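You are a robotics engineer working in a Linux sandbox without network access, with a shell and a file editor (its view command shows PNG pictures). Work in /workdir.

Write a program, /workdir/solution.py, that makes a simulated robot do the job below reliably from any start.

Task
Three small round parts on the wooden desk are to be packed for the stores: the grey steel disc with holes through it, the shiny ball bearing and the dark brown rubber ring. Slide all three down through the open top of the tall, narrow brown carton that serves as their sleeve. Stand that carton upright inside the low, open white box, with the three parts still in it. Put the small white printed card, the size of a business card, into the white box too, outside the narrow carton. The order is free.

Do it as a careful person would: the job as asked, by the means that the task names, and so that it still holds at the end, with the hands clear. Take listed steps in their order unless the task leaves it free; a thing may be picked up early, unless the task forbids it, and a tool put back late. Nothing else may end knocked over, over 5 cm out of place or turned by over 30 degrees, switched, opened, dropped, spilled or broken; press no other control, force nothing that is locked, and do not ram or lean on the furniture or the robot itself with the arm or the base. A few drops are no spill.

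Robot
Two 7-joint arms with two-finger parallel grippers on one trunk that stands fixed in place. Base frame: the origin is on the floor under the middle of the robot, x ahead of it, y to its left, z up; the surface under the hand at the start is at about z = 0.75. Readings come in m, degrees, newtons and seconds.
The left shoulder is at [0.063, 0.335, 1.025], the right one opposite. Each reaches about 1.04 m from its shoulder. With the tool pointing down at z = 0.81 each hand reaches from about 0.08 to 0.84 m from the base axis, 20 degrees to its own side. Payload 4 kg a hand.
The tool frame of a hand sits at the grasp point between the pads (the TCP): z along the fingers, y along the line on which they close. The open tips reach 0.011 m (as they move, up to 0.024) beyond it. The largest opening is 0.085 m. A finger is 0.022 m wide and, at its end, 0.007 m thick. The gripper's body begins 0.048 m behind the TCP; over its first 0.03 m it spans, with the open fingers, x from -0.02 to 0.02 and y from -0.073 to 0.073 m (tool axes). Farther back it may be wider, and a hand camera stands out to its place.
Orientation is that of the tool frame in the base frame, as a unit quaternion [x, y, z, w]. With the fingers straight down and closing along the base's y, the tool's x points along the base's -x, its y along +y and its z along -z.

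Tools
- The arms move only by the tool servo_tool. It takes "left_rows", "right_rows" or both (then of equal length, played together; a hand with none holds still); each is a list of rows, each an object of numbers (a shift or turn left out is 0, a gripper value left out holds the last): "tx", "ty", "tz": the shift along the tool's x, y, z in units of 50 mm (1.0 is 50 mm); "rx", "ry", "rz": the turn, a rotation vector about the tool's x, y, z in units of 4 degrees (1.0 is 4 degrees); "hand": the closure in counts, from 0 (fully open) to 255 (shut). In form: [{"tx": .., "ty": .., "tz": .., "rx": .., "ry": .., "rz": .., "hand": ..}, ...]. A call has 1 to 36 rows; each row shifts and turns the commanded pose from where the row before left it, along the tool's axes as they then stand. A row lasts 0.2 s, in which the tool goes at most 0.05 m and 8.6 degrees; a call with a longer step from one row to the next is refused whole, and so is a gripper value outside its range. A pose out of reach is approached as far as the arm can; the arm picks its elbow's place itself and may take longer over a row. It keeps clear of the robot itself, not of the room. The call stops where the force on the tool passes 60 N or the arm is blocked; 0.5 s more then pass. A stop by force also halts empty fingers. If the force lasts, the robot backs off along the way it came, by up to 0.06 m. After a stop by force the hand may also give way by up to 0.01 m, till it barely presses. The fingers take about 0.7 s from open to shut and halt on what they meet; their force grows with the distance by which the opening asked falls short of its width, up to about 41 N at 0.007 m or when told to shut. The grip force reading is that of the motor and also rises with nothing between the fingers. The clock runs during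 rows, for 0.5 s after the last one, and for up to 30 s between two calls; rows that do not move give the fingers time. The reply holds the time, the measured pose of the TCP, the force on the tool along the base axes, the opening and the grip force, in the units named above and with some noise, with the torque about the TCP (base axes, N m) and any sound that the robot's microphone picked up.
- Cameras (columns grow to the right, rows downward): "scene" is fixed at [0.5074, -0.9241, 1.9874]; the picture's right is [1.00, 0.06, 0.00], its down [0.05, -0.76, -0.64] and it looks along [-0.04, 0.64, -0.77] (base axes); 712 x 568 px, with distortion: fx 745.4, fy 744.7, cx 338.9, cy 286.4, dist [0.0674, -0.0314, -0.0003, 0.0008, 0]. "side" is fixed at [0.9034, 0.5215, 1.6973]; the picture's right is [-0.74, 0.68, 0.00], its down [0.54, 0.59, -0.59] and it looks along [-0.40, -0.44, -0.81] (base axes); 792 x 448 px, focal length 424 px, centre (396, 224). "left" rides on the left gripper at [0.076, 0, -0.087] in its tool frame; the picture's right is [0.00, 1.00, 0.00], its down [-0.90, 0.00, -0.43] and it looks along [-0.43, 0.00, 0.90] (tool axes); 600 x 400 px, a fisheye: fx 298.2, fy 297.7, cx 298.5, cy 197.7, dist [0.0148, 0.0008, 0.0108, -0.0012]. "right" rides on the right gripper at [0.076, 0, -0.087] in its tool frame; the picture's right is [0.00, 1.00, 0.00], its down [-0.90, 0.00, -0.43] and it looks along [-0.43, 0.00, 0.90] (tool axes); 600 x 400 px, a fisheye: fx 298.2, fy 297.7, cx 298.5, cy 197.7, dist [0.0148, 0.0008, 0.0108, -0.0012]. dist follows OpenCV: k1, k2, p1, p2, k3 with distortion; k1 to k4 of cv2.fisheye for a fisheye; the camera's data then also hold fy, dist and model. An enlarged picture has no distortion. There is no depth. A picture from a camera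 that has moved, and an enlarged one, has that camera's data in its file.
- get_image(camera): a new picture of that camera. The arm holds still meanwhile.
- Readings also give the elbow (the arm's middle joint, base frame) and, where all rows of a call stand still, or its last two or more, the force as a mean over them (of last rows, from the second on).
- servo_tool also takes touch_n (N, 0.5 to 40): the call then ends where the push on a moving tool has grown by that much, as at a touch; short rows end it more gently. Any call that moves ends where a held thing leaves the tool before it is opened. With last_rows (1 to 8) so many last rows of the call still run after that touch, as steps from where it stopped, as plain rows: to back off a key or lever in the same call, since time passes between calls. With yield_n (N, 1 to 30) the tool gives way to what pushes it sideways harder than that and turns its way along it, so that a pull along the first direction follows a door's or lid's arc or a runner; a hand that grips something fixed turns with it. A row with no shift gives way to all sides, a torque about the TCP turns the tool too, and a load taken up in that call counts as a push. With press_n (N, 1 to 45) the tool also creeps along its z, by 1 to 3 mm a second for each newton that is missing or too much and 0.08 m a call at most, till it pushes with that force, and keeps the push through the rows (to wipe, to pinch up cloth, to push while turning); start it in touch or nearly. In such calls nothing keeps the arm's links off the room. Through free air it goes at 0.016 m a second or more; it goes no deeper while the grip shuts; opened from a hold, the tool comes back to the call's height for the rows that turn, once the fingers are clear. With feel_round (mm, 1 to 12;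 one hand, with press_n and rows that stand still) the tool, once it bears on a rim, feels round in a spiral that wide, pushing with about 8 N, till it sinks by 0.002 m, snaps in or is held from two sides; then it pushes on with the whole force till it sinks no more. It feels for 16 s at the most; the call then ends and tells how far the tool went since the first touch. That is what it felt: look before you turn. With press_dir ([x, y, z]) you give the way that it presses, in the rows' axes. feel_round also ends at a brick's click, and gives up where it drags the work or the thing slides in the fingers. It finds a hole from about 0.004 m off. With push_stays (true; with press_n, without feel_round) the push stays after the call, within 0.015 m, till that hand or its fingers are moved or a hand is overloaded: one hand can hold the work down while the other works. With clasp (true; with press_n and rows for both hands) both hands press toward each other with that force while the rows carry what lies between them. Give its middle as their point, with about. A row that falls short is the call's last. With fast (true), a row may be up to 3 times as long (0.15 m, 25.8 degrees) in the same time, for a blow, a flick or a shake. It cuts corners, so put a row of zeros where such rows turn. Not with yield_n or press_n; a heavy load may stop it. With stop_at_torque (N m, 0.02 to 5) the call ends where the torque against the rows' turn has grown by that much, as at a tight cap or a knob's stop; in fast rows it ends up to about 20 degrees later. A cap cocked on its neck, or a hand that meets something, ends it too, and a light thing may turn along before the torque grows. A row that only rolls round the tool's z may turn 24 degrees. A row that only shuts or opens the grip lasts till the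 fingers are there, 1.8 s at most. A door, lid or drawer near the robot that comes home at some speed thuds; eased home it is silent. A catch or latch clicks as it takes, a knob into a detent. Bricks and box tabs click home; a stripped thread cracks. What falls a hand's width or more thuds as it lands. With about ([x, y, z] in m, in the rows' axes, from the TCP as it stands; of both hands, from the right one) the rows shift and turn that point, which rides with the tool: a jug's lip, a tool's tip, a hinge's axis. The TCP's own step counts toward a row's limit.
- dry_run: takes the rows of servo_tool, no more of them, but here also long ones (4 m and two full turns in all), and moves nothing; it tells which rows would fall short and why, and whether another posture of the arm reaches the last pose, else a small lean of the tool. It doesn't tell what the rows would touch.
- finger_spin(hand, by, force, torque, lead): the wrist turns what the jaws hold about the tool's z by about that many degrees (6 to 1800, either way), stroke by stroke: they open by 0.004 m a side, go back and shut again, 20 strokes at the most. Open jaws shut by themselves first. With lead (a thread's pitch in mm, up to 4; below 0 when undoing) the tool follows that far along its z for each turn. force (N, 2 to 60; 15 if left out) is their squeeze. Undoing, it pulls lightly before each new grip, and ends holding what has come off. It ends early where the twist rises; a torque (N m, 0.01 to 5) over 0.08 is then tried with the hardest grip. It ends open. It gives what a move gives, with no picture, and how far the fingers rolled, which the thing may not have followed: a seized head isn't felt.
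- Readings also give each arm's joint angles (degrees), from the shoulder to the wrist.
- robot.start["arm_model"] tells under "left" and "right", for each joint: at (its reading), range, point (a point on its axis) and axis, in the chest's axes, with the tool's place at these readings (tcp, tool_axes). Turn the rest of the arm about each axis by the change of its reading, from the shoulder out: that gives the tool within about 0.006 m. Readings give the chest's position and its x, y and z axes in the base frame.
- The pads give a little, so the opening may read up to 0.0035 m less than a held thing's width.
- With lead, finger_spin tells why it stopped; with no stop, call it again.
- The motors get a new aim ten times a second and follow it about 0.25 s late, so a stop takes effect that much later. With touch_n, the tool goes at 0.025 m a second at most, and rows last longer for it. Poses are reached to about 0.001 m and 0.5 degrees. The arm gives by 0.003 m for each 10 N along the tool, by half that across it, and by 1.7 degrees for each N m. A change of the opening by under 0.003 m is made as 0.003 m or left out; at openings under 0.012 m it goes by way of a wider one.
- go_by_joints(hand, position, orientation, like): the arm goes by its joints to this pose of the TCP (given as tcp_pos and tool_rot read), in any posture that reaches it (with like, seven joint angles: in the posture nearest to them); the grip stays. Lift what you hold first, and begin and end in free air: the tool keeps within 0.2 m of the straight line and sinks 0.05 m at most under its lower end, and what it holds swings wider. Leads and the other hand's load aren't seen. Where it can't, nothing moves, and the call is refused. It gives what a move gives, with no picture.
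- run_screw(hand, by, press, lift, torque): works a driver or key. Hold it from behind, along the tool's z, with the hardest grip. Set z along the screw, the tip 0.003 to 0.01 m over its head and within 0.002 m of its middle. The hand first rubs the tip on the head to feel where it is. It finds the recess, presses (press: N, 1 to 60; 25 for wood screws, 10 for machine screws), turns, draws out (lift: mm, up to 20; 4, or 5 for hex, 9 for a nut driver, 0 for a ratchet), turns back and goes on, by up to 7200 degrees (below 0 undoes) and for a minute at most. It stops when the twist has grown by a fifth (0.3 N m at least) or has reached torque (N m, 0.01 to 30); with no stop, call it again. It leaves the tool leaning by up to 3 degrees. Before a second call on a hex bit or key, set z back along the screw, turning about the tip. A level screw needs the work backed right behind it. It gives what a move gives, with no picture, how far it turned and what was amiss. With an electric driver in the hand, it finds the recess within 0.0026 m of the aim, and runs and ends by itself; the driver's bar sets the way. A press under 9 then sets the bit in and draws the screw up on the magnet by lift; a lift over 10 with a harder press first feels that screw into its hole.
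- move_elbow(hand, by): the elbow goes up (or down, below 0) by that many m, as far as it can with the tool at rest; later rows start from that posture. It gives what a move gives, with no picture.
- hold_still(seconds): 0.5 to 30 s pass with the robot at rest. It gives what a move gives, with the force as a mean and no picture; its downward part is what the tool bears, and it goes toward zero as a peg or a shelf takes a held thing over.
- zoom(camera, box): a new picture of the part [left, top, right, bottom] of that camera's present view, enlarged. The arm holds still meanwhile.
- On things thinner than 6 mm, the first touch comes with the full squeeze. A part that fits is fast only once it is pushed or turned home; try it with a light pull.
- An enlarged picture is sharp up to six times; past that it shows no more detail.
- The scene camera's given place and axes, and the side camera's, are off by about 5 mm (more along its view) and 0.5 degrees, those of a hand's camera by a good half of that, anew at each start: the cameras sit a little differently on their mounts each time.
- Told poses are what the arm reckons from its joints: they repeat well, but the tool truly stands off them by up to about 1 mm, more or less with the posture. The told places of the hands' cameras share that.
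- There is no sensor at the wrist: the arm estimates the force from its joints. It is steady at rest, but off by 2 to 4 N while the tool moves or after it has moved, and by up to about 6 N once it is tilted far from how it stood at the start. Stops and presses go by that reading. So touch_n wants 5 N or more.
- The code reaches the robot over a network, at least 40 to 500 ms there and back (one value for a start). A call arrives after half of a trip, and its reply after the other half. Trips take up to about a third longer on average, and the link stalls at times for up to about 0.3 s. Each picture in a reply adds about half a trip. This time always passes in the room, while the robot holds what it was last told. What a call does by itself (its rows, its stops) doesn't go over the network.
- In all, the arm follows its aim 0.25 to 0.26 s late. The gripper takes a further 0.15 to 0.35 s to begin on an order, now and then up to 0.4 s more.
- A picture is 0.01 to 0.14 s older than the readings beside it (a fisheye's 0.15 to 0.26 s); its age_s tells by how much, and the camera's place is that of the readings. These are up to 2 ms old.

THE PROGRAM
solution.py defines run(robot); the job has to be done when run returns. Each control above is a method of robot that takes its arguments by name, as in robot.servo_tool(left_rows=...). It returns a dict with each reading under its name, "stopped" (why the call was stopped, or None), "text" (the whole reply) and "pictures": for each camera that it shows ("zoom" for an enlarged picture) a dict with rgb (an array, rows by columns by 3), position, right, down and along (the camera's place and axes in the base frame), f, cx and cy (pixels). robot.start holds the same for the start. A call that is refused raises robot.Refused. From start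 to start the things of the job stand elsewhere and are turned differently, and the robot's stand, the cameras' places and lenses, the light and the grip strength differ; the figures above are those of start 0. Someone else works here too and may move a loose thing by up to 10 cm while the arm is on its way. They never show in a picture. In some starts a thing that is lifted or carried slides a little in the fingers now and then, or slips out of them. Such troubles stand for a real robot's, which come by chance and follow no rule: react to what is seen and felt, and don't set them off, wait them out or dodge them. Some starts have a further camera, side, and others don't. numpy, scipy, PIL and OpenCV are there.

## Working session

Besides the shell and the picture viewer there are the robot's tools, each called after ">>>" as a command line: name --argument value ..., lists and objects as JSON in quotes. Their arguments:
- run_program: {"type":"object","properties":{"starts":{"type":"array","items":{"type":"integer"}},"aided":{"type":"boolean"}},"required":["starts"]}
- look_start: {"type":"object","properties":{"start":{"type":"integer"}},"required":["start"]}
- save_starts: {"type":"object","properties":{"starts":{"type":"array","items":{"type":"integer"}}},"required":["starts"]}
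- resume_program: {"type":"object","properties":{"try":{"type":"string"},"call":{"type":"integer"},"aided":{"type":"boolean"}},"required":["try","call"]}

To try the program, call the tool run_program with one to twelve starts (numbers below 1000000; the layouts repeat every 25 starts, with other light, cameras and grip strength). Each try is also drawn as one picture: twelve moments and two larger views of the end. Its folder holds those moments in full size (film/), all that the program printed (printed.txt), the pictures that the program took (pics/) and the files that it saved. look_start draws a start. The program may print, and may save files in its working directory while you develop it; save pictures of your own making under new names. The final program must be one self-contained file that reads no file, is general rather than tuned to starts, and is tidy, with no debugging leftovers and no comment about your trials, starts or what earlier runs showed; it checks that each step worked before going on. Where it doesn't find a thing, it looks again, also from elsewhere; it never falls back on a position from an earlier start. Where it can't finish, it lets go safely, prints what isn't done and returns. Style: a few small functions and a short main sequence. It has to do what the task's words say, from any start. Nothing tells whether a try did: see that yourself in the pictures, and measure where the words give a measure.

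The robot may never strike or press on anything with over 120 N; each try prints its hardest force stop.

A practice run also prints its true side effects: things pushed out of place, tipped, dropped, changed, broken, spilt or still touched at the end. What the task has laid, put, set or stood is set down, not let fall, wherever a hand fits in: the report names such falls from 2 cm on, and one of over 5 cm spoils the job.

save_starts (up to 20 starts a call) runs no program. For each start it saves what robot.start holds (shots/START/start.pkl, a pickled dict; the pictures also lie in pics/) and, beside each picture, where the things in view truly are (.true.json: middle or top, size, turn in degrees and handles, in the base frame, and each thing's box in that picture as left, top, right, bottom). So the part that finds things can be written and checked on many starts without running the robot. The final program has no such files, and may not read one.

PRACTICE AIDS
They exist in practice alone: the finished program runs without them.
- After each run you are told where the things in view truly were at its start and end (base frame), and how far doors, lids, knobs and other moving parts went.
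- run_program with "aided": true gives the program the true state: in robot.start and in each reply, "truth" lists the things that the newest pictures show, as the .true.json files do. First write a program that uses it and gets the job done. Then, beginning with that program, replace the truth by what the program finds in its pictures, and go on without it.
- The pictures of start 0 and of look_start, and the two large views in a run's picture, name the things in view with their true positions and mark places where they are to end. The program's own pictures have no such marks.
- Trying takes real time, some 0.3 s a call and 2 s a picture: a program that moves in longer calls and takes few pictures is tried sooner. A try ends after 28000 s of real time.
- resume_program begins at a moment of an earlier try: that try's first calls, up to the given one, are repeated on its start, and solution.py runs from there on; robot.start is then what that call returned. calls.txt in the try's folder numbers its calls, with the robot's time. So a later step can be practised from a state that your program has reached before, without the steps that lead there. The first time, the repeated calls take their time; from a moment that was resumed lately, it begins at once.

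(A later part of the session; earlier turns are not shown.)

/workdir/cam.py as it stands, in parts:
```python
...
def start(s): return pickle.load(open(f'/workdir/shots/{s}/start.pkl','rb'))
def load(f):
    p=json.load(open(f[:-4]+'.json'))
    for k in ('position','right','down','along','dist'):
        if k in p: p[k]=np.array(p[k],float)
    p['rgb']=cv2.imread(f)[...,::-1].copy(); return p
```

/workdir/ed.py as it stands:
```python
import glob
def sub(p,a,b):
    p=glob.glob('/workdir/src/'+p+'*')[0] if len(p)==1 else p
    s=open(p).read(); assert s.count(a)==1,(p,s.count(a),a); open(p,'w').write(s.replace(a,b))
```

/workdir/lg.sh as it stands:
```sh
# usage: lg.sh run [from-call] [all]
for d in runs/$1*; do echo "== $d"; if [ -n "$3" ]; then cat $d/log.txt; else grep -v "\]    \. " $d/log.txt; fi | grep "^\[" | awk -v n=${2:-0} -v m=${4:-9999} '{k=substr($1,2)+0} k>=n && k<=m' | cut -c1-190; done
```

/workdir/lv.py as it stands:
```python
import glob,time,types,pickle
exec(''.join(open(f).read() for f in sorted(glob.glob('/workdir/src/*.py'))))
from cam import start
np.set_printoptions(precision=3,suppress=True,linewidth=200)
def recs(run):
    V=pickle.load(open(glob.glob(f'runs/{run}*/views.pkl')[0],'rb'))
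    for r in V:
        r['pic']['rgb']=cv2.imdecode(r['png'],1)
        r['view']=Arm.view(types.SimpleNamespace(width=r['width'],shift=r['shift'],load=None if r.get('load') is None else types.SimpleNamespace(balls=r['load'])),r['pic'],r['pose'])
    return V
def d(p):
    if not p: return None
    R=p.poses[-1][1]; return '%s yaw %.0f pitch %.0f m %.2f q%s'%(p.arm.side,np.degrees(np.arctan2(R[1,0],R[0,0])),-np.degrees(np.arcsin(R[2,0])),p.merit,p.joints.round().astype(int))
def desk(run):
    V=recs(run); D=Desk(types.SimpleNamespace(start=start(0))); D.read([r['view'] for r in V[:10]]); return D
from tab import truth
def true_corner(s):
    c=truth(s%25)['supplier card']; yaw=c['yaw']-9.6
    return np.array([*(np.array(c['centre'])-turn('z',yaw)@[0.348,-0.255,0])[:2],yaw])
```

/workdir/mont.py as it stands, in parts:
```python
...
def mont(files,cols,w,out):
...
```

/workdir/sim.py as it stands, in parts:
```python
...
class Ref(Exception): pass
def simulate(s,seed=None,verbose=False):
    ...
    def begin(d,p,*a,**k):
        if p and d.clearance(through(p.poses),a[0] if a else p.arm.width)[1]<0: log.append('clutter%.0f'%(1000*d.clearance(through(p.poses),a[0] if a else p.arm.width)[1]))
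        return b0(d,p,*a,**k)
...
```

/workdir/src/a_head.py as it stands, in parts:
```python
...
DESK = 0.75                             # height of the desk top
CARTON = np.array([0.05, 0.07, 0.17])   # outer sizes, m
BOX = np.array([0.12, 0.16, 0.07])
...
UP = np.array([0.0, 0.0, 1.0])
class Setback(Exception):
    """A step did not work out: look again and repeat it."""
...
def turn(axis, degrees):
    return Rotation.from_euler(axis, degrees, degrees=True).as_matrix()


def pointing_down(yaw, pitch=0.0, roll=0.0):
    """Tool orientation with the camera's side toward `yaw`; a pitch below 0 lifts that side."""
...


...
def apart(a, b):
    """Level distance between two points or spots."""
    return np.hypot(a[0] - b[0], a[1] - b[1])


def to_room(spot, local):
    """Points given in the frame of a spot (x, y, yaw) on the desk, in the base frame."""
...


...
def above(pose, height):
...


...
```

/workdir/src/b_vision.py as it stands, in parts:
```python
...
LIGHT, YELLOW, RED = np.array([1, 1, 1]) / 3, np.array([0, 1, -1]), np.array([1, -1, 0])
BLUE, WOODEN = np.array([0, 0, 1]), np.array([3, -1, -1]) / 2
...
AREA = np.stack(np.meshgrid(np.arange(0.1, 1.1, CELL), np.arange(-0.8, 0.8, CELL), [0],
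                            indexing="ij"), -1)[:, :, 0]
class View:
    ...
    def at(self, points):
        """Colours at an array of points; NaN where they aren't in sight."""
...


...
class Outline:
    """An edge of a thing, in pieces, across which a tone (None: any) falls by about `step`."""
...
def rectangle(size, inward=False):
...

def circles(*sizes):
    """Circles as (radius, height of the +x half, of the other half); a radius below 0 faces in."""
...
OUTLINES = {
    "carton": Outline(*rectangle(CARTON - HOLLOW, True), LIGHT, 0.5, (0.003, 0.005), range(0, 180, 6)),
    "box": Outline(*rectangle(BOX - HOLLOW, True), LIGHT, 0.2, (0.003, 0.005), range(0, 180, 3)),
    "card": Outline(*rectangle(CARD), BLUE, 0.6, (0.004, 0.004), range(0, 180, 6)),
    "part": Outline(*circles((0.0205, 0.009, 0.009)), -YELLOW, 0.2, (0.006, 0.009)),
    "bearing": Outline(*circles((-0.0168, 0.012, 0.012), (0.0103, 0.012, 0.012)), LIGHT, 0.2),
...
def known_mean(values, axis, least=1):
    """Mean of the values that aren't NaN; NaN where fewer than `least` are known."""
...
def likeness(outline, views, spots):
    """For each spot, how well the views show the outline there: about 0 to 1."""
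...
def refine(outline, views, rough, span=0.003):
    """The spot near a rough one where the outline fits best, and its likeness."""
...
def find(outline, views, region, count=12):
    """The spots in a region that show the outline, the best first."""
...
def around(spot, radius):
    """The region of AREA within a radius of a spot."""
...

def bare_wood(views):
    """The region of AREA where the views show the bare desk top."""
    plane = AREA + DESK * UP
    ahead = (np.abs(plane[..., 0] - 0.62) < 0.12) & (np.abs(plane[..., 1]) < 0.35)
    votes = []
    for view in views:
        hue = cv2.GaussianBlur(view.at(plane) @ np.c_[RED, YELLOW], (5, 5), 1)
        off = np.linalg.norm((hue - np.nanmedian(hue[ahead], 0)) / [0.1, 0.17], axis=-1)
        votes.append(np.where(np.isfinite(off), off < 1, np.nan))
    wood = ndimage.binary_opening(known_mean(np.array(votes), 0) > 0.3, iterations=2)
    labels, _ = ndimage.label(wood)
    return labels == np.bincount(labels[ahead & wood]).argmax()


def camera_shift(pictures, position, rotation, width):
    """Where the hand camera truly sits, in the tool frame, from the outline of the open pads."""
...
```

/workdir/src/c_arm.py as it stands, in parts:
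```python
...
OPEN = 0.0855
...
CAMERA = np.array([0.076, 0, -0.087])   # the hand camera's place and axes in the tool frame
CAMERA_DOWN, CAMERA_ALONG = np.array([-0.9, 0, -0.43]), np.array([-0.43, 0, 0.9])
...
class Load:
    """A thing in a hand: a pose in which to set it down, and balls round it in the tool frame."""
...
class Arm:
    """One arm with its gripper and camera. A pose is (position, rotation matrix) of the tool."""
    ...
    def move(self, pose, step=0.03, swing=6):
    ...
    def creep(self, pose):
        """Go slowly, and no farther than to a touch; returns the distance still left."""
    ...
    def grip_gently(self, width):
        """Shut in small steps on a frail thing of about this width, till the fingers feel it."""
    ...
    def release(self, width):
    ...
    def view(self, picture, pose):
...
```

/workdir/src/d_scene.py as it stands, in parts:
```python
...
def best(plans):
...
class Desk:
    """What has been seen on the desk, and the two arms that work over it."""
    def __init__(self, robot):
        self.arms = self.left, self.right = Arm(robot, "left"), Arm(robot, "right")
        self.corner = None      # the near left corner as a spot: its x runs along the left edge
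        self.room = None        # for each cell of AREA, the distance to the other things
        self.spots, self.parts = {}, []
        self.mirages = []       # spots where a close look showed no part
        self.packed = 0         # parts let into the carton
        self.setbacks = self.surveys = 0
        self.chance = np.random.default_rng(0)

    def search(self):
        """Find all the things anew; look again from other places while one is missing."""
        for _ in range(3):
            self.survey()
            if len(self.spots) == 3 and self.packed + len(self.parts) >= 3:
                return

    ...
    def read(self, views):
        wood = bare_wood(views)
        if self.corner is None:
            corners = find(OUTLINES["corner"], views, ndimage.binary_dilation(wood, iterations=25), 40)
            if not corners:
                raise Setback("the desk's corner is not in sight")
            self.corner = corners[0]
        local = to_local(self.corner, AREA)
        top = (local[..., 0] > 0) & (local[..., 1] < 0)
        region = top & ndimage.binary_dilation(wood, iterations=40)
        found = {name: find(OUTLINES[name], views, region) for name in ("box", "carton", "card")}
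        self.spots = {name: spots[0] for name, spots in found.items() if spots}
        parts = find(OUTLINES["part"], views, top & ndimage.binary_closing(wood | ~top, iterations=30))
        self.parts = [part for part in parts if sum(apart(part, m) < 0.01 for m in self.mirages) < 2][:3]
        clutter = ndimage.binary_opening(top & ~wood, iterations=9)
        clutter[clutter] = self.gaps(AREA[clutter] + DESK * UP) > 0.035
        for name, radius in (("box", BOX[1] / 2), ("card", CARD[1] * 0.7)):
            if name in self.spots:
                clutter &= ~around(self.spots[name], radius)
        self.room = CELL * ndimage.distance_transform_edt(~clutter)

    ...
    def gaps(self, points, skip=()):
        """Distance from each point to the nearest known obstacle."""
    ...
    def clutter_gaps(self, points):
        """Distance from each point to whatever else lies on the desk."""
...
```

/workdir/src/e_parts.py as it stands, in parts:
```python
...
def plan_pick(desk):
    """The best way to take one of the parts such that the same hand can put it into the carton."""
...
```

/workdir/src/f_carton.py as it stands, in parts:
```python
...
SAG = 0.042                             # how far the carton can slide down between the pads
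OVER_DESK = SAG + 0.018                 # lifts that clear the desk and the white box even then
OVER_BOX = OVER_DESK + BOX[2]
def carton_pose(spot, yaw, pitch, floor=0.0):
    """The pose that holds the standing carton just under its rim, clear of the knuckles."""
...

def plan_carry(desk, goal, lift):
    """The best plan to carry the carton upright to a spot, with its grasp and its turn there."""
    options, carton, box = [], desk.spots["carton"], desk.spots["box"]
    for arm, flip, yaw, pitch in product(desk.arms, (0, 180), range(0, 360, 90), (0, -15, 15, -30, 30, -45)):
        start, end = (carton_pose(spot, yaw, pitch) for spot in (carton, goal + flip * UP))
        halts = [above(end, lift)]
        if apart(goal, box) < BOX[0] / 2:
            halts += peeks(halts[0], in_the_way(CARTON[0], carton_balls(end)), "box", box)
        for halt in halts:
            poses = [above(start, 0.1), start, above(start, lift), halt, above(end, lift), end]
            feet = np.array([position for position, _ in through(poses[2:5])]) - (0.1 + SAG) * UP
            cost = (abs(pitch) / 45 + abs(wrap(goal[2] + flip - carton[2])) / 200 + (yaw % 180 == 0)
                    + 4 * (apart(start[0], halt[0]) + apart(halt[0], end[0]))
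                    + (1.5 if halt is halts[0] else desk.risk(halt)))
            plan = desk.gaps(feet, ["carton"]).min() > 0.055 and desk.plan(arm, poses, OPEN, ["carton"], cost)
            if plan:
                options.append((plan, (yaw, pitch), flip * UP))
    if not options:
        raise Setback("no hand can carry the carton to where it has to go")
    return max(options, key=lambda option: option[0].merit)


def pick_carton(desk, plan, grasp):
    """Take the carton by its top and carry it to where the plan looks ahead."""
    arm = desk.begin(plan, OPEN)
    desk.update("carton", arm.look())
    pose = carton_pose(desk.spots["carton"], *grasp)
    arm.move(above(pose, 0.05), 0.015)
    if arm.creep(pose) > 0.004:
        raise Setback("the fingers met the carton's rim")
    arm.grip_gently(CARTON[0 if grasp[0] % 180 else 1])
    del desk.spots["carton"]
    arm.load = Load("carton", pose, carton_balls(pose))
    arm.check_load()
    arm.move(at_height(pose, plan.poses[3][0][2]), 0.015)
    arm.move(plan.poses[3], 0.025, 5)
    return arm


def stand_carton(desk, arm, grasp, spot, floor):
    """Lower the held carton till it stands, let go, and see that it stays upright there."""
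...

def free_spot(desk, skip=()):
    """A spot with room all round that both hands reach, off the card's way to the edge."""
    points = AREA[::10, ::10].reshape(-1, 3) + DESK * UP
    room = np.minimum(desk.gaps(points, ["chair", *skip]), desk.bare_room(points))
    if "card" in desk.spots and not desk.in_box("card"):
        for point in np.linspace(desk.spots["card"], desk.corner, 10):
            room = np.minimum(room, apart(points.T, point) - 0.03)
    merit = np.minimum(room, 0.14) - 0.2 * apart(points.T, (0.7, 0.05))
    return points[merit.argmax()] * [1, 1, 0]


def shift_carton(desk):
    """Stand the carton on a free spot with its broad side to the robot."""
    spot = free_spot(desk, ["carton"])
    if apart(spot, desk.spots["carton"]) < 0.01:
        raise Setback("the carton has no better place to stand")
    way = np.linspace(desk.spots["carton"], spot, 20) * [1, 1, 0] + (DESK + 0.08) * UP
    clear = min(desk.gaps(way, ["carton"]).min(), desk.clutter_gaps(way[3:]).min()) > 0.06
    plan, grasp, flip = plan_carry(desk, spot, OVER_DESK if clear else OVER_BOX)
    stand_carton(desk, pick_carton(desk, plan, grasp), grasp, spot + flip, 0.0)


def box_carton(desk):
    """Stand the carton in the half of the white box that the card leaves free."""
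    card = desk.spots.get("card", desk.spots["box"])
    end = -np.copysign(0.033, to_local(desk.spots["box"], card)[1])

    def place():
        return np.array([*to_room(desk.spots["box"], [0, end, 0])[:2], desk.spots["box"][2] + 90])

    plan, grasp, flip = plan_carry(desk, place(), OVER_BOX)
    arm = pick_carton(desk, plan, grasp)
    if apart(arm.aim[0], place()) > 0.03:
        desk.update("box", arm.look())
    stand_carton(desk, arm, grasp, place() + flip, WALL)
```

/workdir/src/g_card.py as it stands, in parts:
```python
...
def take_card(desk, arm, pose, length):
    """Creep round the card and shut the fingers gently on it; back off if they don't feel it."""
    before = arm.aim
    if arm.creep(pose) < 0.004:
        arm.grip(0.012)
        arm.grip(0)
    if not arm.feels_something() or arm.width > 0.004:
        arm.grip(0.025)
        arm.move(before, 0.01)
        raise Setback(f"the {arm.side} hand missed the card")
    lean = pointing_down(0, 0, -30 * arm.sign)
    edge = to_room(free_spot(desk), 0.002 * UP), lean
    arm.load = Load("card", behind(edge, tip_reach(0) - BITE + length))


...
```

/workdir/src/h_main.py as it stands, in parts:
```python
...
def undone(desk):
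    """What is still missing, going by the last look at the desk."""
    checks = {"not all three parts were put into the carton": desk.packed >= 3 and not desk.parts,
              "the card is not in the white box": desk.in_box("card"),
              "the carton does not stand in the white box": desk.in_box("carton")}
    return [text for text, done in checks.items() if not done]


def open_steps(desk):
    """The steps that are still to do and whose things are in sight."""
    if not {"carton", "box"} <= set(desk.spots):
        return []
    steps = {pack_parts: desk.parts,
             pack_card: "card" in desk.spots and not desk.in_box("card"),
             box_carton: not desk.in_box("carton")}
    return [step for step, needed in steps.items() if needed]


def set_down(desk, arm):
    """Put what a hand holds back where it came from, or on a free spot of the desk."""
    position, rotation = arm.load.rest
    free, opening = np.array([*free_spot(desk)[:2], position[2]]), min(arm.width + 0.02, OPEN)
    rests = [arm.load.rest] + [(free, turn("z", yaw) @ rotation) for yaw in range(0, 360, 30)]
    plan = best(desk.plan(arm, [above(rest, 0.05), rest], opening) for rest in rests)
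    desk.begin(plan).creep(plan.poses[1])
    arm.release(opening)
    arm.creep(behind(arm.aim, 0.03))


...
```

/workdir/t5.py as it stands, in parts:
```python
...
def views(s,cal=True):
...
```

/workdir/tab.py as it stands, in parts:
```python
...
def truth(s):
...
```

```bash
cd /workdir && cat cam.py | head -40; cat runs/031_start2021/pics/008_left.json; ls runs/031_start2021/pics | head -40; python3 - <<'E'
import sim
sim.simulate(21)
E
```

```text
import numpy as np, cv2, pickle, json
def project(pic,P):
    d=np.asarray(P,float)-pic['position']
    x,y,z=d@np.asarray(pic['right']),d@np.asarray(pic['down']),d@np.asarray(pic['along'])
    m=pic.get('model'); k=pic.get('dist')
    if m=='fisheye':
        r=np.hypot(x,y)+1e-12; t=np.arctan2(r,z); t2=t*t
        s=t*(1+t2*(k[0]+t2*(k[1]+t2*(k[2]+t2*k[3]))))/r
        a,b=x*s,y*s
    else:
        z=np.maximum(z,1e-3); a,b=x/z,y/z
        if m=='radial':
            r2=np.minimum(a*a+b*b,1.5); s=1+r2*(k[0]+r2*(k[1]+r2*k[4]))
            a,b=a*s+2*k[2]*a*b+k[3]*(r2+2*a*a), b*s+k[2]*(r2+2*b*b)+2*k[3]*a*b
    return np.stack([pic['cx']+pic['f']*a,pic['cy']+pic.get('fy',pic['f'])*b],-1)
def rays(pic,uv):
    uv=np.asarray(uv,float).reshape(-1,1,2)
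    K=np.array([[pic['f'],0,pic['cx']],[0,pic.get('fy',pic['f']),pic['cy']],[0,0,1]])
    if pic.get('model')=='fisheye': n=cv2.fisheye.undistortPoints(uv,K,np.asarray(pic['dist'],float))
    else: n=cv2.undistortPoints(uv,K,np.asarray(pic.get('dist',np.zeros(5)),float))
    n=n.reshape(-1,2)
    d=n[:,:1]*np.asarray(pic['right'])+n[:,1:]*np.asarray(pic['down'])+np.asarray(pic['along'])
    return d/np.linalg.norm(d,axis=1,keepdims=True)
def onplane(pic,uv,z):
    d=rays(pic,uv); return np.asarray(pic['position'])+d*((z-pic['position'][2])/d[:,2:])
def tri(obs):
    A=np.zeros((3,3));b=np.zeros(3)
    for pic,uv in obs:
        d=rays(pic,uv)[0]; M=np.eye(3)-np.outer(d,d); A+=M; b+=M@np.asarray(pic['position'])
    return np.linalg.solve(A,b)
def ortho(pic,z=0.75,x=(0.1,1.1),y=(-0.7,0.8),res=0.002):
    X,Y=np.meshgrid(np.arange(x[0],x[1],res),np.arange(y[0],y[1],res),indexing='ij')
    uv=project(pic,np.stack([X,Y,np.full_like(X,z)],-1)).astype(np.float32)
    return cv2.remap(pic['rgb'],uv[...,0],uv[...,1],cv2.INTER_LINEAR)
def start(s): return pickle.load(open(f'/workdir/shots/{s}/start.pkl','rb'))
def load(f):
    p=json.load(open(f[:-4]+'.json'))
    for k in ('position','right','down','along','dist'):
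        if k in p: p[k]=np.array(p[k],float)
    p['rgb']=cv2.imread(f)[...,::-1].copy(); return p
000_left.json
000_left.png
000_right.json
000_right.png
000_scene.json
000_scene.png
000_side.json
000_side.png
009_left.json
009_left.png
013_left.json
013_left.png
017_left.json
017_left.png
020_left.json
020_left.png
024_left.json
024_left.png
031_right.json
031_right.png
035_right.json
035_right.png
039_right.json
039_right.png
042_right.json
042_right.png
046_right.json
046_right.png
053_left.json
053_left.png
057_left.json
057_left.png
060_left.json
060_left.png
064_left.json
064_left.png
068_left.json
068_left.png
074_right.json
074_right.png
21 None 6s shift3 c-45 UNREACH l10 l20 r10 s s s c-30nopeekcat: runs/031_start2021/pics/008_left.json: No such file or directory
```

```bash
cd /workdir && cat runs/031_start2021/pics/009_left.json; cat > fin.py <<'E'
# rebuild the Desk from the pictures of a clean (final) run
from lv import *
from cam import load
def pose_of(p):
    R=np.array([p['right'],p['down'],p['along']]).T@np.array([[0,1,0],CAMERA_DOWN/np.linalg.norm(CAMERA_DOWN),CAMERA_ALONG/np.linalg.norm(CAMERA_ALONG)])
    yaw,pitch,roll=Rotation.from_matrix(R).as_euler('ZYX',degrees=True)
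    if abs(pitch+27)<1.5 and abs(yaw)<1: R=pointing_down(0,-27)
    return p['position']-R@CAMERA,R
def views_of(run,first=0):
    F=[f for f in sorted(glob.glob(f'runs/{run}/pics/*.png')) if '/000_' not in f][first:first+10]; views=[]
    for k in (0,5):
        P=[load(f) for f in F[k:k+5]]; sh=camera_shift(P,*pose_of(P[-1]),.085)
        views+=[Arm.view(types.SimpleNamespace(width=.085,shift=sh,load=None),p,pose_of(p)) for p in P]
    return views
def fdesk(run,first=0):
    D=Desk(types.SimpleNamespace(start=start(0))); D.read(views_of(run,first)); return D
E
cat > t33.py <<'E'
from fin import *
D=fdesk('031_start2021'); print(D.corner,D.spots,D.parts)
pickle.dump((D.corner,D.spots,D.parts,D.room),open('v/d2021.pkl','wb'))
print(plan_pick(D)); spot=free_spot(D,['carton']); print(spot)
way = np.linspace(D.spots["carton"], spot, 20) * [1, 1, 0] + (DESK + 0.08) * UP
print(D.gaps(way,['carton']).min(), D.clutter_gaps(way[3:]).min())
for lift in (.04,.05,.06,.08,.1,.13):
    try: p,g,f=plan_carry(D,spot,lift); print(lift,d(p),g,f)
    except Setback as e: print(lift,e)
E
python3 t33.py
```

```text
{"position": [0.4284, 0.3793, 1.2301], "right": [-0.001, -1.0, -0.0021], "down": [-0.9997, 0.0012, -0.0258], "along": [0.0258, 0.0021, -0.9997], "f": 298.2, "cx": 298.5, "cy": 197.7, "fy": 297.7, "dist": [0.0148, 0.0008, 0.0108, -0.0012], "model": "fisheye", "age_s": 0.217}[0.372 0.47  1.85 ] {'box': array([ 0.552, -0.196, 91.013]), 'carton': array([0.473, 0.158, 1.35 ]), 'card': array([ 0.724,  0.234, 12.45 ])} [array([0.591, 0.064, 0.   ]), array([0.696, 0.093, 0.   ]), array([ 0.714, -0.24 ,  0.   ])]
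None
[ 0.76 -0.04  0.  ]
0.06599999999999996 0.116
0.04 no hand can carry the carton to where it has to go
0.05 right yaw 90 pitch -45 m 0.25 q[ 33  27   0  75 -44  60  75] (90, -45) [0. 0. 0.]
0.06 right yaw 90 pitch -45 m 0.18 q[ 33  27   0  75 -44  60  75] (90, -45) [0. 0. 0.]
0.08 no hand can carry the carton to where it has to go
0.1 no hand can carry the carton to where it has to go
0.13 no hand can carry the carton to where it has to go
```

```bash
cd /workdir && ls runs/031_start2019/pics | grep png | tr '\n' ' '; cat mont.py
```

```text
000_left.png 000_right.png 000_scene.png 000_side.png 008_left.png 012_left.png 015_left.png 019_left.png 022_left.png 028_right.png 032_right.png 036_right.png 039_right.png 043_right.png 049_right.png 060_right.png 072_right.png 080_right.png 090_right.png 102_right.png 109_right.png 122_right.png 133_right.png 142_left.png 150_left.png 160_left.png 168_left.png 178_left.png 186_left.png 196_left.png 204_left.png 214_left.png 248_left.png 251_left.png 255_left.png 258_left.png 261_left.png 266_right.png 269_right.png 273_right.png 276_right.png 279_right.png 284_right.png 291_right.png 297_left.png 300_left.png 303_left.png 306_left.png 309_left.png 315_right.png 318_right.png 321_right.png 324_right.png 327_right.png 333_right.png 339_right.png 345_left.png 348_left.png 351_left.png 355_left.png 358_left.png 363_right.png 366_right.png 369_right.png 372_right.png 375_right.png 381_right.png 387_right.png 394_left.png 405_left.png 411_left.png 417_left.png 421_left.png 424_left.png 427_left.png 430_left.png 435_right.png 438_right.png 441_right.png 444_right.png 447_right.png 453_right.png 459_right.png 465_left.png 468_left.png 471_left.png 474_left.png 477_left.png 483_right.png 486_right.png 489_right.png 492_right.png 495_right.png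 500_right.png 506_right.png 513_left.png 516_left.png 519_left.png 522_left.png 525_left.png 530_right.png 533_right.png 536_right.png 539_right.png 542_right.png 548_right.png 554_right.png import sys,cv2,numpy as np
def mont(files,cols,w,out):
    ims=[]
    for f in files:
        im=cv2.imread(f) if isinstance(f,str) else f
        im=cv2.resize(im,(w,int(im.shape[0]*w/im.shape[1])),interpolation=cv2.INTER_AREA if w<im.shape[1] else cv2.INTER_CUBIC)
        ims.append(im)
    h=max(i.shape[0] for i in ims)
    rows=(len(ims)+cols-1)//cols
    M=np.zeros((rows*h,cols*w,3),np.uint8)
    for k,i in enumerate(ims): M[k//cols*h:k//cols*h+i.shape[0],k%cols*w:k%cols*w+w]=i
    cv2.imwrite(out,M)
if __name__=='__main__':
    mont(sys.argv[4:],int(sys.argv[2]),int(sys.argv[3]),sys.argv[1])
```

View /workdir/runs/031_start2019/film.png

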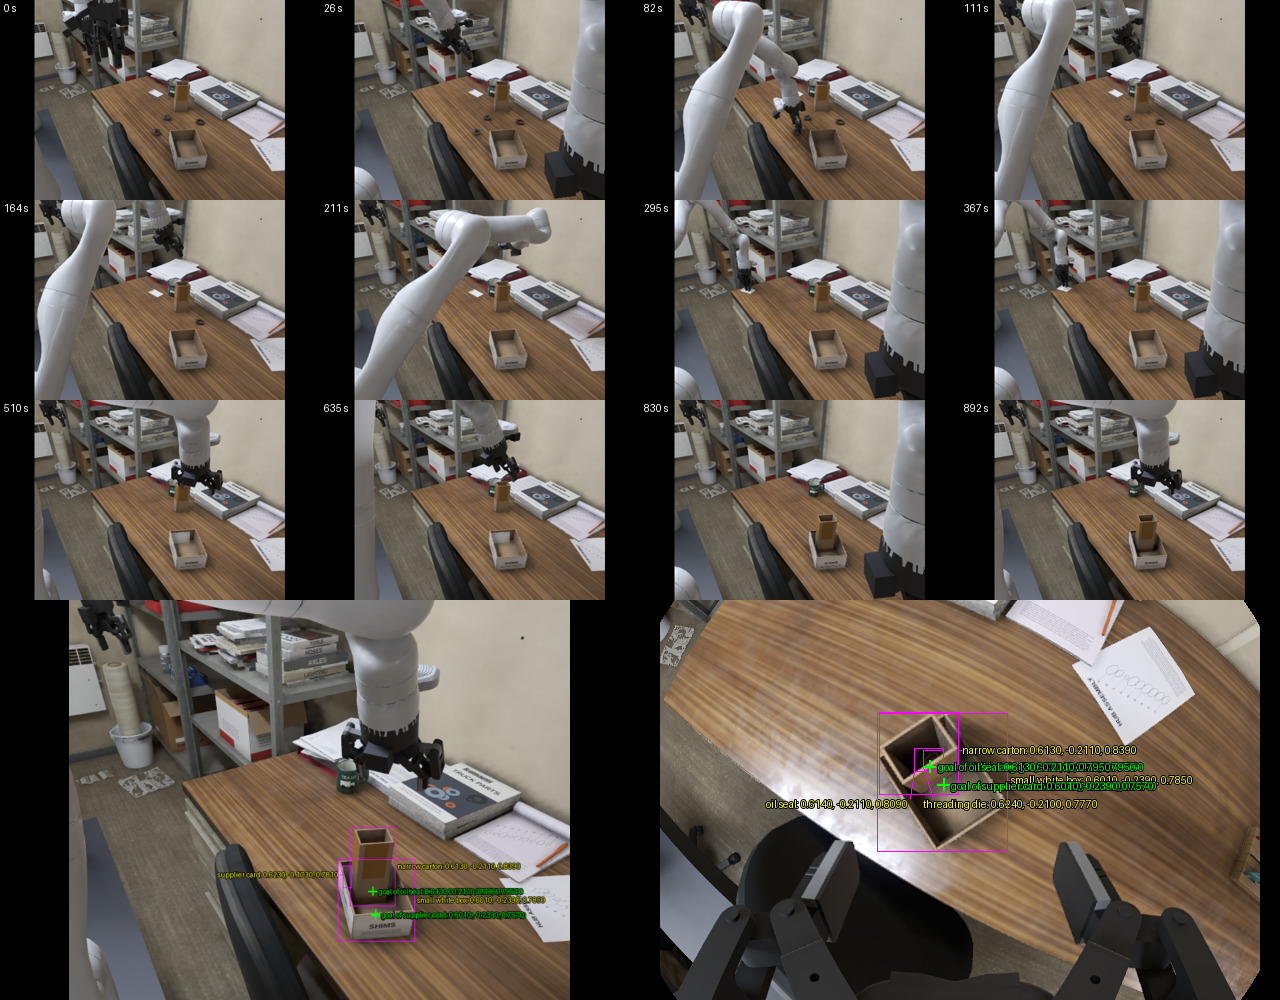

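```bash
cd /workdir && cat > t34.py <<'E'
from fin import *
from mont import mont
V=views_of('031_start2016',16)
ims=[]
for v in V:
    im=np.nan_to_num(np.exp(v.at(AREA[200:370,400:570]+(DESK+.05)*UP))-15).clip(0,255).astype(np.uint8)[::-1,::-1,::-1]; ims.append(im)
mont(ims,5,300,'v/a.jpg')
E
python3 t34.py; python3 - <<'E'
from tab import truth
print(truth(16)['narrow carton'])
E
```

```text
{'name': 'narrow carton', 'centre': [0.633, 0.056, 0.835], 'size': [0.05, 0.07, 0.17], 'yaw': 76.0, 'tilt': 0, 'foot_top_z': [0.75, 0.92], 'box': [222, 235, 271, 329]}
```

View /workdir/v/a.jpg

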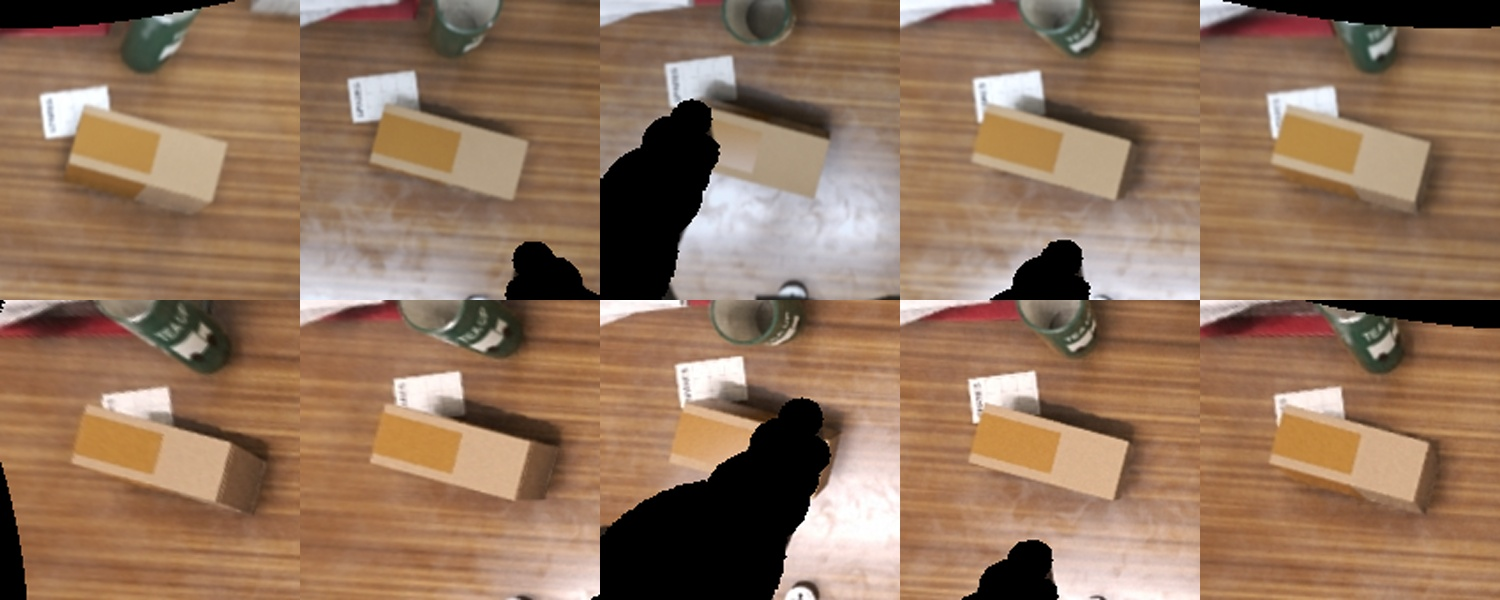

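```bash
cd /workdir && rm -rf src_v2 && cp -r src src_v2 && python3 - <<'E'
from ed import sub
# --- carrying: several spots, both lifts
sub('f','OVER_DESK = SAG + 0.018                 #','OVER_DESK = SAG + 0.02                  #')
sub('f','''def plan_carry(desk, goal, lift):
    """The best plan to carry the carton upright to a spot, with its grasp and its turn there."""
    options, carton, box = [], desk.spots["carton"], desk.spots["box"]
    for arm, flip, yaw, pitch in product(desk.arms, (0, 180), range(0, 360, 90), (0, -15, 15, -30, 30, -45)):
        start, end = (carton_pose(spot, yaw, pitch) for spot in (carton, goal + flip * UP))
        halts = [above(end, lift)]
        if apart(goal, box) < BOX[0] / 2:
''','''def plan_carry(desk, goal):
    """The best plan to carry the carton upright to a spot, with its grasp and its turn there; or None."""
    options, carton, box = [], desk.spots["carton"], desk.spots["box"]
    boxed = apart(goal, box) < BOX[0] / 2
    grasps = product(range(0, 360, 90), (0, -15, 15, -30, 30, -45))
    lifts = [OVER_BOX] if boxed else [OVER_DESK, OVER_BOX]
    for arm, flip, (yaw, pitch), lift in product(desk.arms, (0, 180), grasps, lifts):
        start, end = (carton_pose(spot, yaw, pitch) for spot in (carton, goal + flip * UP))
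        halts = [above(end, lift)]
        if boxed:
''')
sub('f','''                    + 4 * (apart(start[0], halt[0]) + apart(halt[0], end[0]))
''','''                    + 4 * (apart(start[0], halt[0]) + apart(halt[0], end[0]))
                    + 15 * lift - 80 * min(desk.clutter_gaps(feet).min(), 0.055)
''')
sub('f','''    if not options:
        raise Setback("no hand can carry the carton to where it has to go")
    return max(options, key=lambda option: option[0].merit)
''','''    return max(options, key=lambda option: option[0].merit, default=None)


def grasp_carton(arm, pose, width):
    """Come down round the carton's mouth and shut the fingers gently on it."""
    arm.move(above(pose, 0.05), 0.015)
    if arm.creep(pose) > 0.004:
        raise Setback("the fingers met the carton's rim")
    arm.grip_gently(width)
''')
sub('f','''    arm.move(above(pose, 0.05), 0.015)
    if arm.creep(pose) > 0.004:
        raise Setback("the fingers met the carton's rim")
    arm.grip_gently(CARTON[0 if grasp[0] % 180 else 1])
''','''    grasp_carton(arm, pose, CARTON[0 if grasp[0] % 180 else 1])
''')
sub('f','''def free_spot(desk, skip=()):
    """A spot with room all round that both hands reach, off the card's way to the edge."""''','''def free_spots(desk, skip=()):
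    """Spots with room all round that both hands reach, off the card's way to the edge; the best first."""''')
sub('f','''    return points[merit.argmax()] * [1, 1, 0]
''','''    return points[np.argsort(-merit)[:60]] * [1, 1, 0]
''')
sub('f','''    """Stand the carton on a free spot with its broad side to the robot."""
    spot = free_spot(desk, ["carton"])
    if apart(spot, desk.spots["carton"]) < 0.01:
        raise Setback("the carton has no better place to stand")
    way = np.linspace(desk.spots["carton"], spot, 20) * [1, 1, 0] + (DESK + 0.08) * UP
    clear = min(desk.gaps(way, ["carton"]).min(), desk.clutter_gaps(way[3:]).min()) > 0.06
    plan, grasp, flip = plan_carry(desk, spot, OVER_DESK if clear else OVER_BOX)
    stand_carton(desk, pick_carton(desk, plan, grasp), grasp, spot + flip, 0.0)
''','''    """Stand the carton on a free spot that has not been tried, with its broad side to the robot."""
    desk.awkward.append(desk.spots["carton"])
    for spot in free_spots(desk, ["carton"]):
        carry = min(apart(spot, tried) for tried in desk.awkward) > 0.03 and plan_carry(desk, spot)
        if carry:
            plan, grasp, flip = carry
            return stand_carton(desk, pick_carton(desk, plan, grasp), grasp, spot + flip, 0.0)
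    raise Setback("the carton has no better place to stand")
''')
sub('f','''    plan, grasp, flip = plan_carry(desk, place(), OVER_BOX)
    arm =''','''    carry = plan_carry(desk, place())
    if carry is None:
        return shift_carton(desk)
    plan, grasp, flip = carry
    arm =''')
sub('g','free_spot(desk), 0.002','free_spots(desk)[0], 0.002')
sub('h','*free_spot(desk)[:2]','*free_spots(desk)[0, :2]')
sub('d','''        self.packed = 0 ''','''        self.awkward = []       # spots where the carton was in the way or out of reach
        self.fallen = None      # the carton's spot, with x toward its mouth, and its height, if it lies
        self.packed = 0 ''')
# --- a fallen carton
sub('b','''    "box": Outline(''','''    "broad side": Outline(*rectangle(CARTON[[2, 1, 0]]), LIGHT, 0.25, (0.004, 0.004), range(0, 180, 3)),
    "narrow side": Outline(*rectangle(CARTON[[2, 0, 1]]), LIGHT, 0.25, (0.004, 0.004), range(0, 180, 3)),
    "box": Outline(''')
sub('b','''def bare_wood(views):''','''def find_fallen(views, region):
    """The spot and height of the lying carton, or None. Yellow tape marks the half with the mouth."""
    fits = [(likeness(OUTLINES[name], views, spot[None])[0], spot, height)
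            for name, height in zip(("broad side", "narrow side"), CARTON)
            for spot in find(OUTLINES[name], views, region)]
    if not fits:
        return None
    _, spot, height = max(fits, key=lambda fit: fit[0])
    halves = to_room(spot, [(0.05, 0, height), (-0.05, 0, height)])
    yellow = known_mean(np.array([view.at(halves) @ YELLOW @ [1, -1] for view in views]), 0)
    return spot + 180 * (yellow < 0) * UP, height


def bare_wood(views):''')
sub('d','''        parts = find(OUTLINES["part"]''','''        self.fallen = None if found["carton"] else find_fallen(views, region)
        parts = find(OUTLINES["part"]''')
sub('d','''            if len(self.spots) == 3 and self.packed + len(self.parts) >= 3:''','''            if self.fallen or (len(self.spots) == 3 and self.packed + len(self.parts) >= 3):''')
s=open('src/f_carton.py').read()
s+='''def raising(spot, height, hand, twist):
    """Poses of a hand that holds the lying carton by its mouth and tips it up, its foot on the desk."""
    for share in np.linspace(0, 1, 7):
        carton = turn("ZY", (spot[2] + share * twist, -90 * share))
        foot = to_room(spot, [share * height - CARTON[2] / 2, 0, 0.004 * share])
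        yield foot + carton @ [CARTON[2] - 0.012, 0, height - 0.022], carton @ hand


def raise_carton(desk):
    """Stand the carton up again where it has fallen over."""
    spot, height = desk.fallen
    hands = [pointing_down(*grasp) for grasp in ((0, 15), (0, 30), (0, 45), (180, -30), (180, -45), (180, -60))]
    ways = [list(raising(spot, height, hand, twist)) for hand, twist in product(hands, range(-90, 91, 30))]
    plan = best(desk.plan(arm, [above(way[0], 0.1), *way]) for arm, way in product(desk.arms, ways))
    arm, upright = desk.begin(plan, OPEN), above(plan.poses[-1], -0.006)
    grasp_carton(arm, plan.poses[1], CARTON[:2].sum() - height)
    arm.load = Load("carton", plan.poses[1])
    for pose in plan.poses[2:]:
        arm.move(pose, 0.01, 4)
    arm.creep(upright)
    arm.release(OPEN)
    arm.move(above(upright, 0.1), 0.015)


'''
open('src/f_carton.py','w').write(s)
sub('h','''    if not {"carton", "box"} <= set(desk.spots):
        return []''','''    if not {"carton", "box"} <= set(desk.spots):
        return [raise_carton] if desk.fallen else []''')
sub('h','"the card is not in the white box"','"the card is not to be seen in the white box"')
E
cat > t35.py <<'E'
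from fin import *
for k in (16,26,36):
    t=time.time(); D=fdesk('031_start2016',k); print(D.fallen,D.spots,D.parts,time.time()-t)
    V=views_of('031_start2016',k)
    for n in ('broad side','narrow side'): print(n,[ (s.round(3),likeness(OUTLINES[n],V,s[None])) for s in find(OUTLINES[n],V,around(np.array([.65,0]),.5))])
V=views_of('031_start2016',0); print(find_fallen(V,around(np.array([.65,0]),.5)))
hands = [pointing_down(*grasp) for grasp in ((0, 15), (0, 30), (0, 45), (180, -30), (180, -45), (180, -60))]
D.parts=[]; D.spots['box']=np.array([.55,-.35,0])
for x in (.45,.55,.65,.75,.82):
  for y in (-.1,.05,.2):
    o=''
    for yaw in range(0,360,30):
        ways=[list(raising(np.array([x,y,yaw]),.05,h,tw)) for h,tw in product(hands,range(-90,91,30))]
        o+='%3d'%sum(bool(D.plan(a,[above(w[0],.1),*w])) for a,w in product(D.arms,ways))
    print(x,y,o)
E
python3 t35.py
```

```text
(array([ 0.666,  0.17 , 75.169]), np.float64(0.05)) {'box': array([ 0.432, -0.126,  3.788]), 'card': array([0.743, 0.243, 7.575])} [array([0.472, 0.127, 0.   ])] 17.117384672164917
broad side [(array([ 0.666,  0.17 , 75.169]), array([0.527]))]
narrow side []
(array([ 0.666,  0.169, 75.675]), np.float64(0.05)) {'box': array([ 0.432, -0.126,  3.788]), 'card': array([0.743, 0.243, 8.025])} [array([0.471, 0.127, 0.   ]), array([0.748, 0.216, 0.   ])] 16.96046543121338
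broad side [(array([ 0.666,  0.169, 75.675]), array([0.583]))]
narrow side []
(array([ 0.665,  0.17 , 75.112]), np.float64(0.05)) {'box': array([ 0.432, -0.126,  3.562]), 'card': array([0.743, 0.243, 7.8  ])} [array([0.471, 0.127, 0.   ]), array([0.749, 0.219, 0.   ])] 16.894572496414185
broad side [(array([ 0.665,  0.17 , 75.112]), array([0.527]))]
narrow side []
None
0.45 -0.1   0  0  0  2  0  0  0  0  0  1  0  0
0.45 0.05   0  0  0  1  0  0  0  0  0  0  0  0
0.45 0.2   0  0  0  6  1  0  0  0  0  4  0  0
0.55 -0.1   0  0  2  4  9  3  0  2  6  0  0  0
0.55 0.05   0  0  7 10 15  0  0  3 11  4  0  0
0.55 0.2   0  0  0 13 10  5  0  0 16  1  0  0
0.65 -0.1   0  0  0  0 12  6  0  2  2  8  1  0
0.65 0.05   0  0  5  8  5  0  0  6  8  0  0  0
0.65 0.2   0  0  1 14 12  7  2  6 19  3  0  0
0.75 -0.1   0  0  0  0  0  0  0  0  0  0  0  0
0.75 0.05   0  0  0  0  0  0  0  0  0  0  0  0
0.75 0.2   0  0  0  0  0  0  0  0  0  0  0  0
0.82 -0.1   0  0  0  0  0  0  0  0  0  0  0  0
0.82 0.05   0  0  0  0  0  0  0  0  0  0  0  0
0.82 0.2   0  0  0  0  0  0  0  0  0  0  0  0
```

```bash
cd /workdir && cat >> t32.py <<'E'
print()
for n in ('die','ring'):
    print(n,sorted((r[1],int(r[3]*1000)) for r in R if r[0]==n and not r[2]))
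print([r for r in R if r[3]>.02 and not r[2] and r[1]<76])
E
python3 t32.py | tail -3; grep -h -A9 "> pick_carton" runs/030_start1016/log.txt | head -0; bash lg.sh 030_start1016 0 a | grep -A22 "> pick_carton" | tail -14 | cut -c1-150
```

```text
die [(60, 0), (66, 38), (70, 0), (70, 0), (70, 0), (70, 0), (70, 4), (70, 9), (70, 13), (70, 16), (70, 19), (71, 0), (80, 15), (80, 22), (80, 23), (80, 25), (80, 27), (80, 29), (80, 30), (80, 30), (80, 32), (80, 32), (80, 32), (80, 34), (80, 35), (80, 36), (80, 36), (80, 36), (80, 37), (80, 38), (80, 38), (80, 39), (80, 39), (80, 40), (80, 43)]
ring [(59, 4), (60, 27), (60, 33), (60, 59), (66, 47), (70, 0), (70, 0), (70, 0), (70, 0), (70, 0), (70, 0), (70, 0), (70, 0), (70, 0), (70, 11), (71, 0), (78, 0), (80, 4), (80, 4), (80, 5), (80, 9), (80, 14), (80, 15), (80, 18), (80, 19)]
[['ring', 66, (), 0.047, 0, '024_start100'], ['ring', 60, (), 0.027, 0, '024_start95'], ['ring', 60, (), 0.033, 0, '028_start113'], ['die', 66, (), 0.038, 0, '028_start118'], ['ring', 60, (), 0.059, 0, '030_start1010']]
[226 489s]    . servo left 1 [0.6377, 0.0999, 0.901] f [-0.3, -0.7, 1.0] w 0.0573 0.1 q [22 50  0 57  0 74  0] 
[227 491s]    . servo left 1 [0.6377, 0.0998, 0.901] f [-0.3, -0.7, 0.9] w 0.0533 0.1 q [22 50  0 57  0 74  0] 
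[228 492s]    . servo left 1 [0.6377, 0.0998, 0.901] f [-0.6, -0.8, 1.1] w 0.05 0.3 q [22 50  0 57  0 74  0] 
[229 493s]    . servo left 1 [0.6376, 0.0996, 0.9013] f [-0.8, -0.9, 3.1] w 0.0496 12.7 q [22 50  0 57  0 74 -1] 
[230 496s]    . servo left 9 [0.6373, 0.0994, 1.0298] f [-1.0, -0.5, -3.4] w 0.0496 13.0 q [22 47  0 38  0 95  0] 
[230 496s]       TRUTH threading die [0.632, 0.116, 0.902] yaw -22.0 tilt 90 
[230 496s]       TRUTH narrow carton [0.637, 0.099, 0.964] yaw 68.0 tilt 0  in left tool [-0.1  0.5 65.8]
[230 496s]       TRUTH ball bearing [0.648, 0.099, 0.94] yaw 25.0 tilt 55  in left tool [10.1 -3.5 89.8]
[230 496s]       TRUTH oil seal [0.625, 0.095, 0.905] yaw -33.0 tilt 79 
[231 499s]    . servo left 14 [0.438, -0.1602, 1.0298] f [-0.5, 0.4, -2.1] w 0.0496 13.1 q [ 54  46   4  39  -3  95 -56] 
[231 499s]       TRUTH threading die [0.428, -0.147, 0.901] yaw 4.0 tilt 90 
[231 499s]       TRUTH narrow carton [0.438, -0.16, 0.964] yaw 94.0 tilt 0  in left tool [-0.4 -0.1 65.8]
[231 499s]       TRUTH ball bearing [0.448, -0.156, 0.939] yaw 53.0 tilt 53  in left tool [ 9.7 -3.2 90.9]
[231 499s]       TRUTH oil seal [0.43, -0.169, 0.904] yaw -10.0 tilt 83 
```

```bash
cd /workdir && cat > t36.py <<'E'
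from lv import *
M=[]
for f in sorted(glob.glob('runs/02[348]*/views.pkl')+glob.glob('runs/030*/views.pkl')):
    run=f.split('/')[1]; V=recs(run+'/..'.replace('/..',''))[:10]; T=V[9]['truth']; views=[r['view'] for r in V]
    if 'oil seal' not in T: continue
    o=[]
    for n in ('oil seal','ball bearing','threading die'):
        s=refine(OUTLINES['part'],views,np.array([*T[n]['centre'][:2],0]))[0]
        o.append([np.nanmean([v.at(to_room(s,circles((r,.009,.009))[0]))@tone for v in views]) for r,tone in ((.018,LIGHT),(.018,BLUE),(.011,BLUE),(.011,-YELLOW),(.019,BLUE))]+[np.nanmedian([v.at(to_room(s,OUTLINES[k].points))@tone for v in views]) for k in ('disc','bearing') for tone in (BLUE,-WOODEN)])
    o=np.array(o); M.append(o[1:].min(0)-o[0])
M=np.array(M); print(len(M)); print(M.min(0)); print(M.mean(0)); print(M.std(0))
E
python3 t36.py
```

```text
48
[-0.29  -0.43  -0.088 -0.039 -0.289 -0.306 -0.114 -0.309 -0.089]
[ 0.137  0.16   0.408  0.123  0.195  0.187 -0.039  0.236  0.028]
[0.248 0.301 0.292 0.068 0.272 0.272 0.038 0.321 0.057]
```

```bash
cd /workdir && cat > t37.py <<'E'
from lv import *
from mont import mont
P=[]
g=np.stack(np.meshgrid(np.linspace(.03,-.03,41),np.linspace(.03,-.03,41),[.009],indexing='ij'),-1)[:,:,0]
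for f in sorted(glob.glob('runs/02[348]*/views.pkl')+glob.glob('runs/030*/views.pkl')+glob.glob('runs/01[59]*/views.pkl')):
    run=f.split('/')[1]; V=recs(run)[:10]; T=V[9]['truth']; views=[r['view'] for r in V]
    if 'oil seal' not in T: continue
    P.append([[v.at(to_room(s,g)) for v in views] for s in [refine(OUTLINES['part'],views,np.array([*T[n]['centre'][:2],0]))[0] for n in ('oil seal','ball bearing','threading die')]])
P=np.array(P); np.save('v/patches.npy',P); print(P.shape)
F=np.exp(np.nanmedian(P,2))-15
mont([F[i,k].clip(0,255).astype(np.uint8)[...,::-1] for b in (0,36) for k in range(3) for i in range(b,b+36,2) if i<len(F)],18,80,'v/a.jpg')
E
python3 t37.py
```

```text
(72, 3, 10, 41, 41, 3)
```

View /workdir/v/a.jpg

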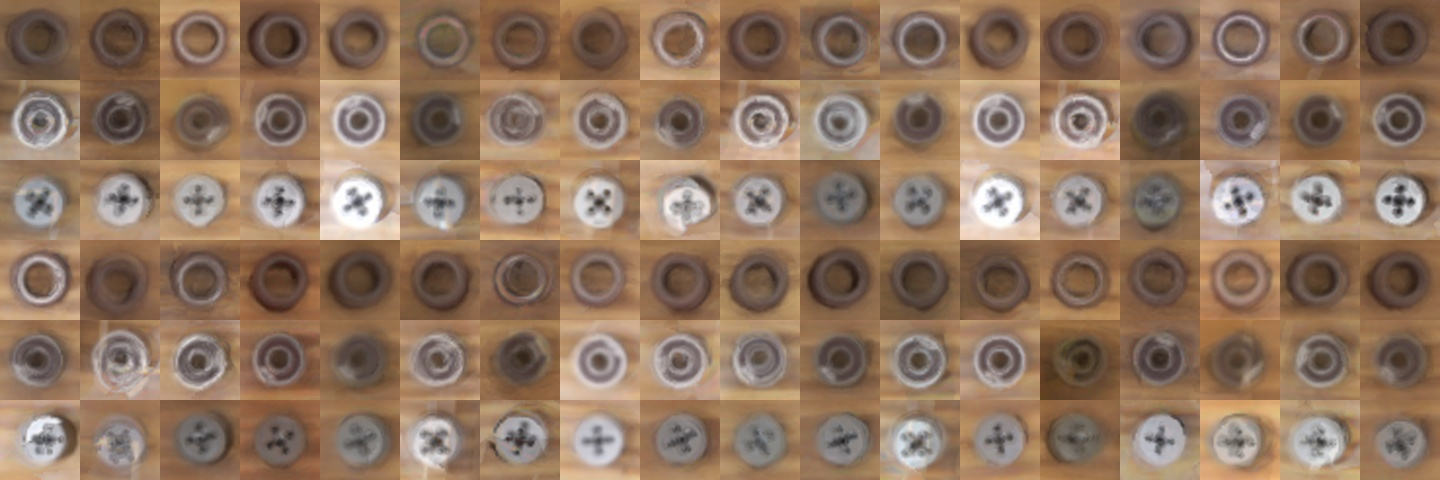

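```bash
cd /workdir && cat > t36.py <<'E'
from lv import *
M=[]
O=[Outline(*circles((r,h,h)),tone,.3,re) for r,h in ((.013,.009),(.012,.009)) for tone in (YELLOW,np.array([1,0,-1]),WOODEN) for re in ((.005,.006),)]
for f in sorted(glob.glob('runs/02[348]*/views.pkl')+glob.glob('runs/030*/views.pkl')+glob.glob('runs/01[59]*/views.pkl')):
    run=f.split('/')[1]; V=recs(run)[:10]; T=V[9]['truth']; views=[r['view'] for r in V]
    if 'oil seal' not in T: continue
    S=np.array([refine(OUTLINES['part'],views,np.array([*T[n]['centre'][:2],0]))[0] for n in ('oil seal','ball bearing','threading die')])
    o=np.array([likeness(x,views,S) for x in O]).T; M.append(o)
M=np.array(M); print(len(M)); m=M[:,0]-M[:,1:].max(1); print(np.sort(m,0)[:3]); print(m.mean(0)); print(M[:,0].min(0),M[:,1:].max((0,1)))
E
python3 t36.py
```

```text
72
[[ 0.196  0.291 -0.104  0.242  0.34   0.045]
 [ 0.299  0.355 -0.026  0.267  0.404  0.065]
 [ 0.299  0.397 -0.021  0.308  0.407  0.071]]
[0.438 0.618 0.203 0.452 0.648 0.3  ]
[ 0.263  0.372 -0.166  0.321  0.478 -0.011] [0.097 0.133 0.069 0.117 0.157 0.095]
```

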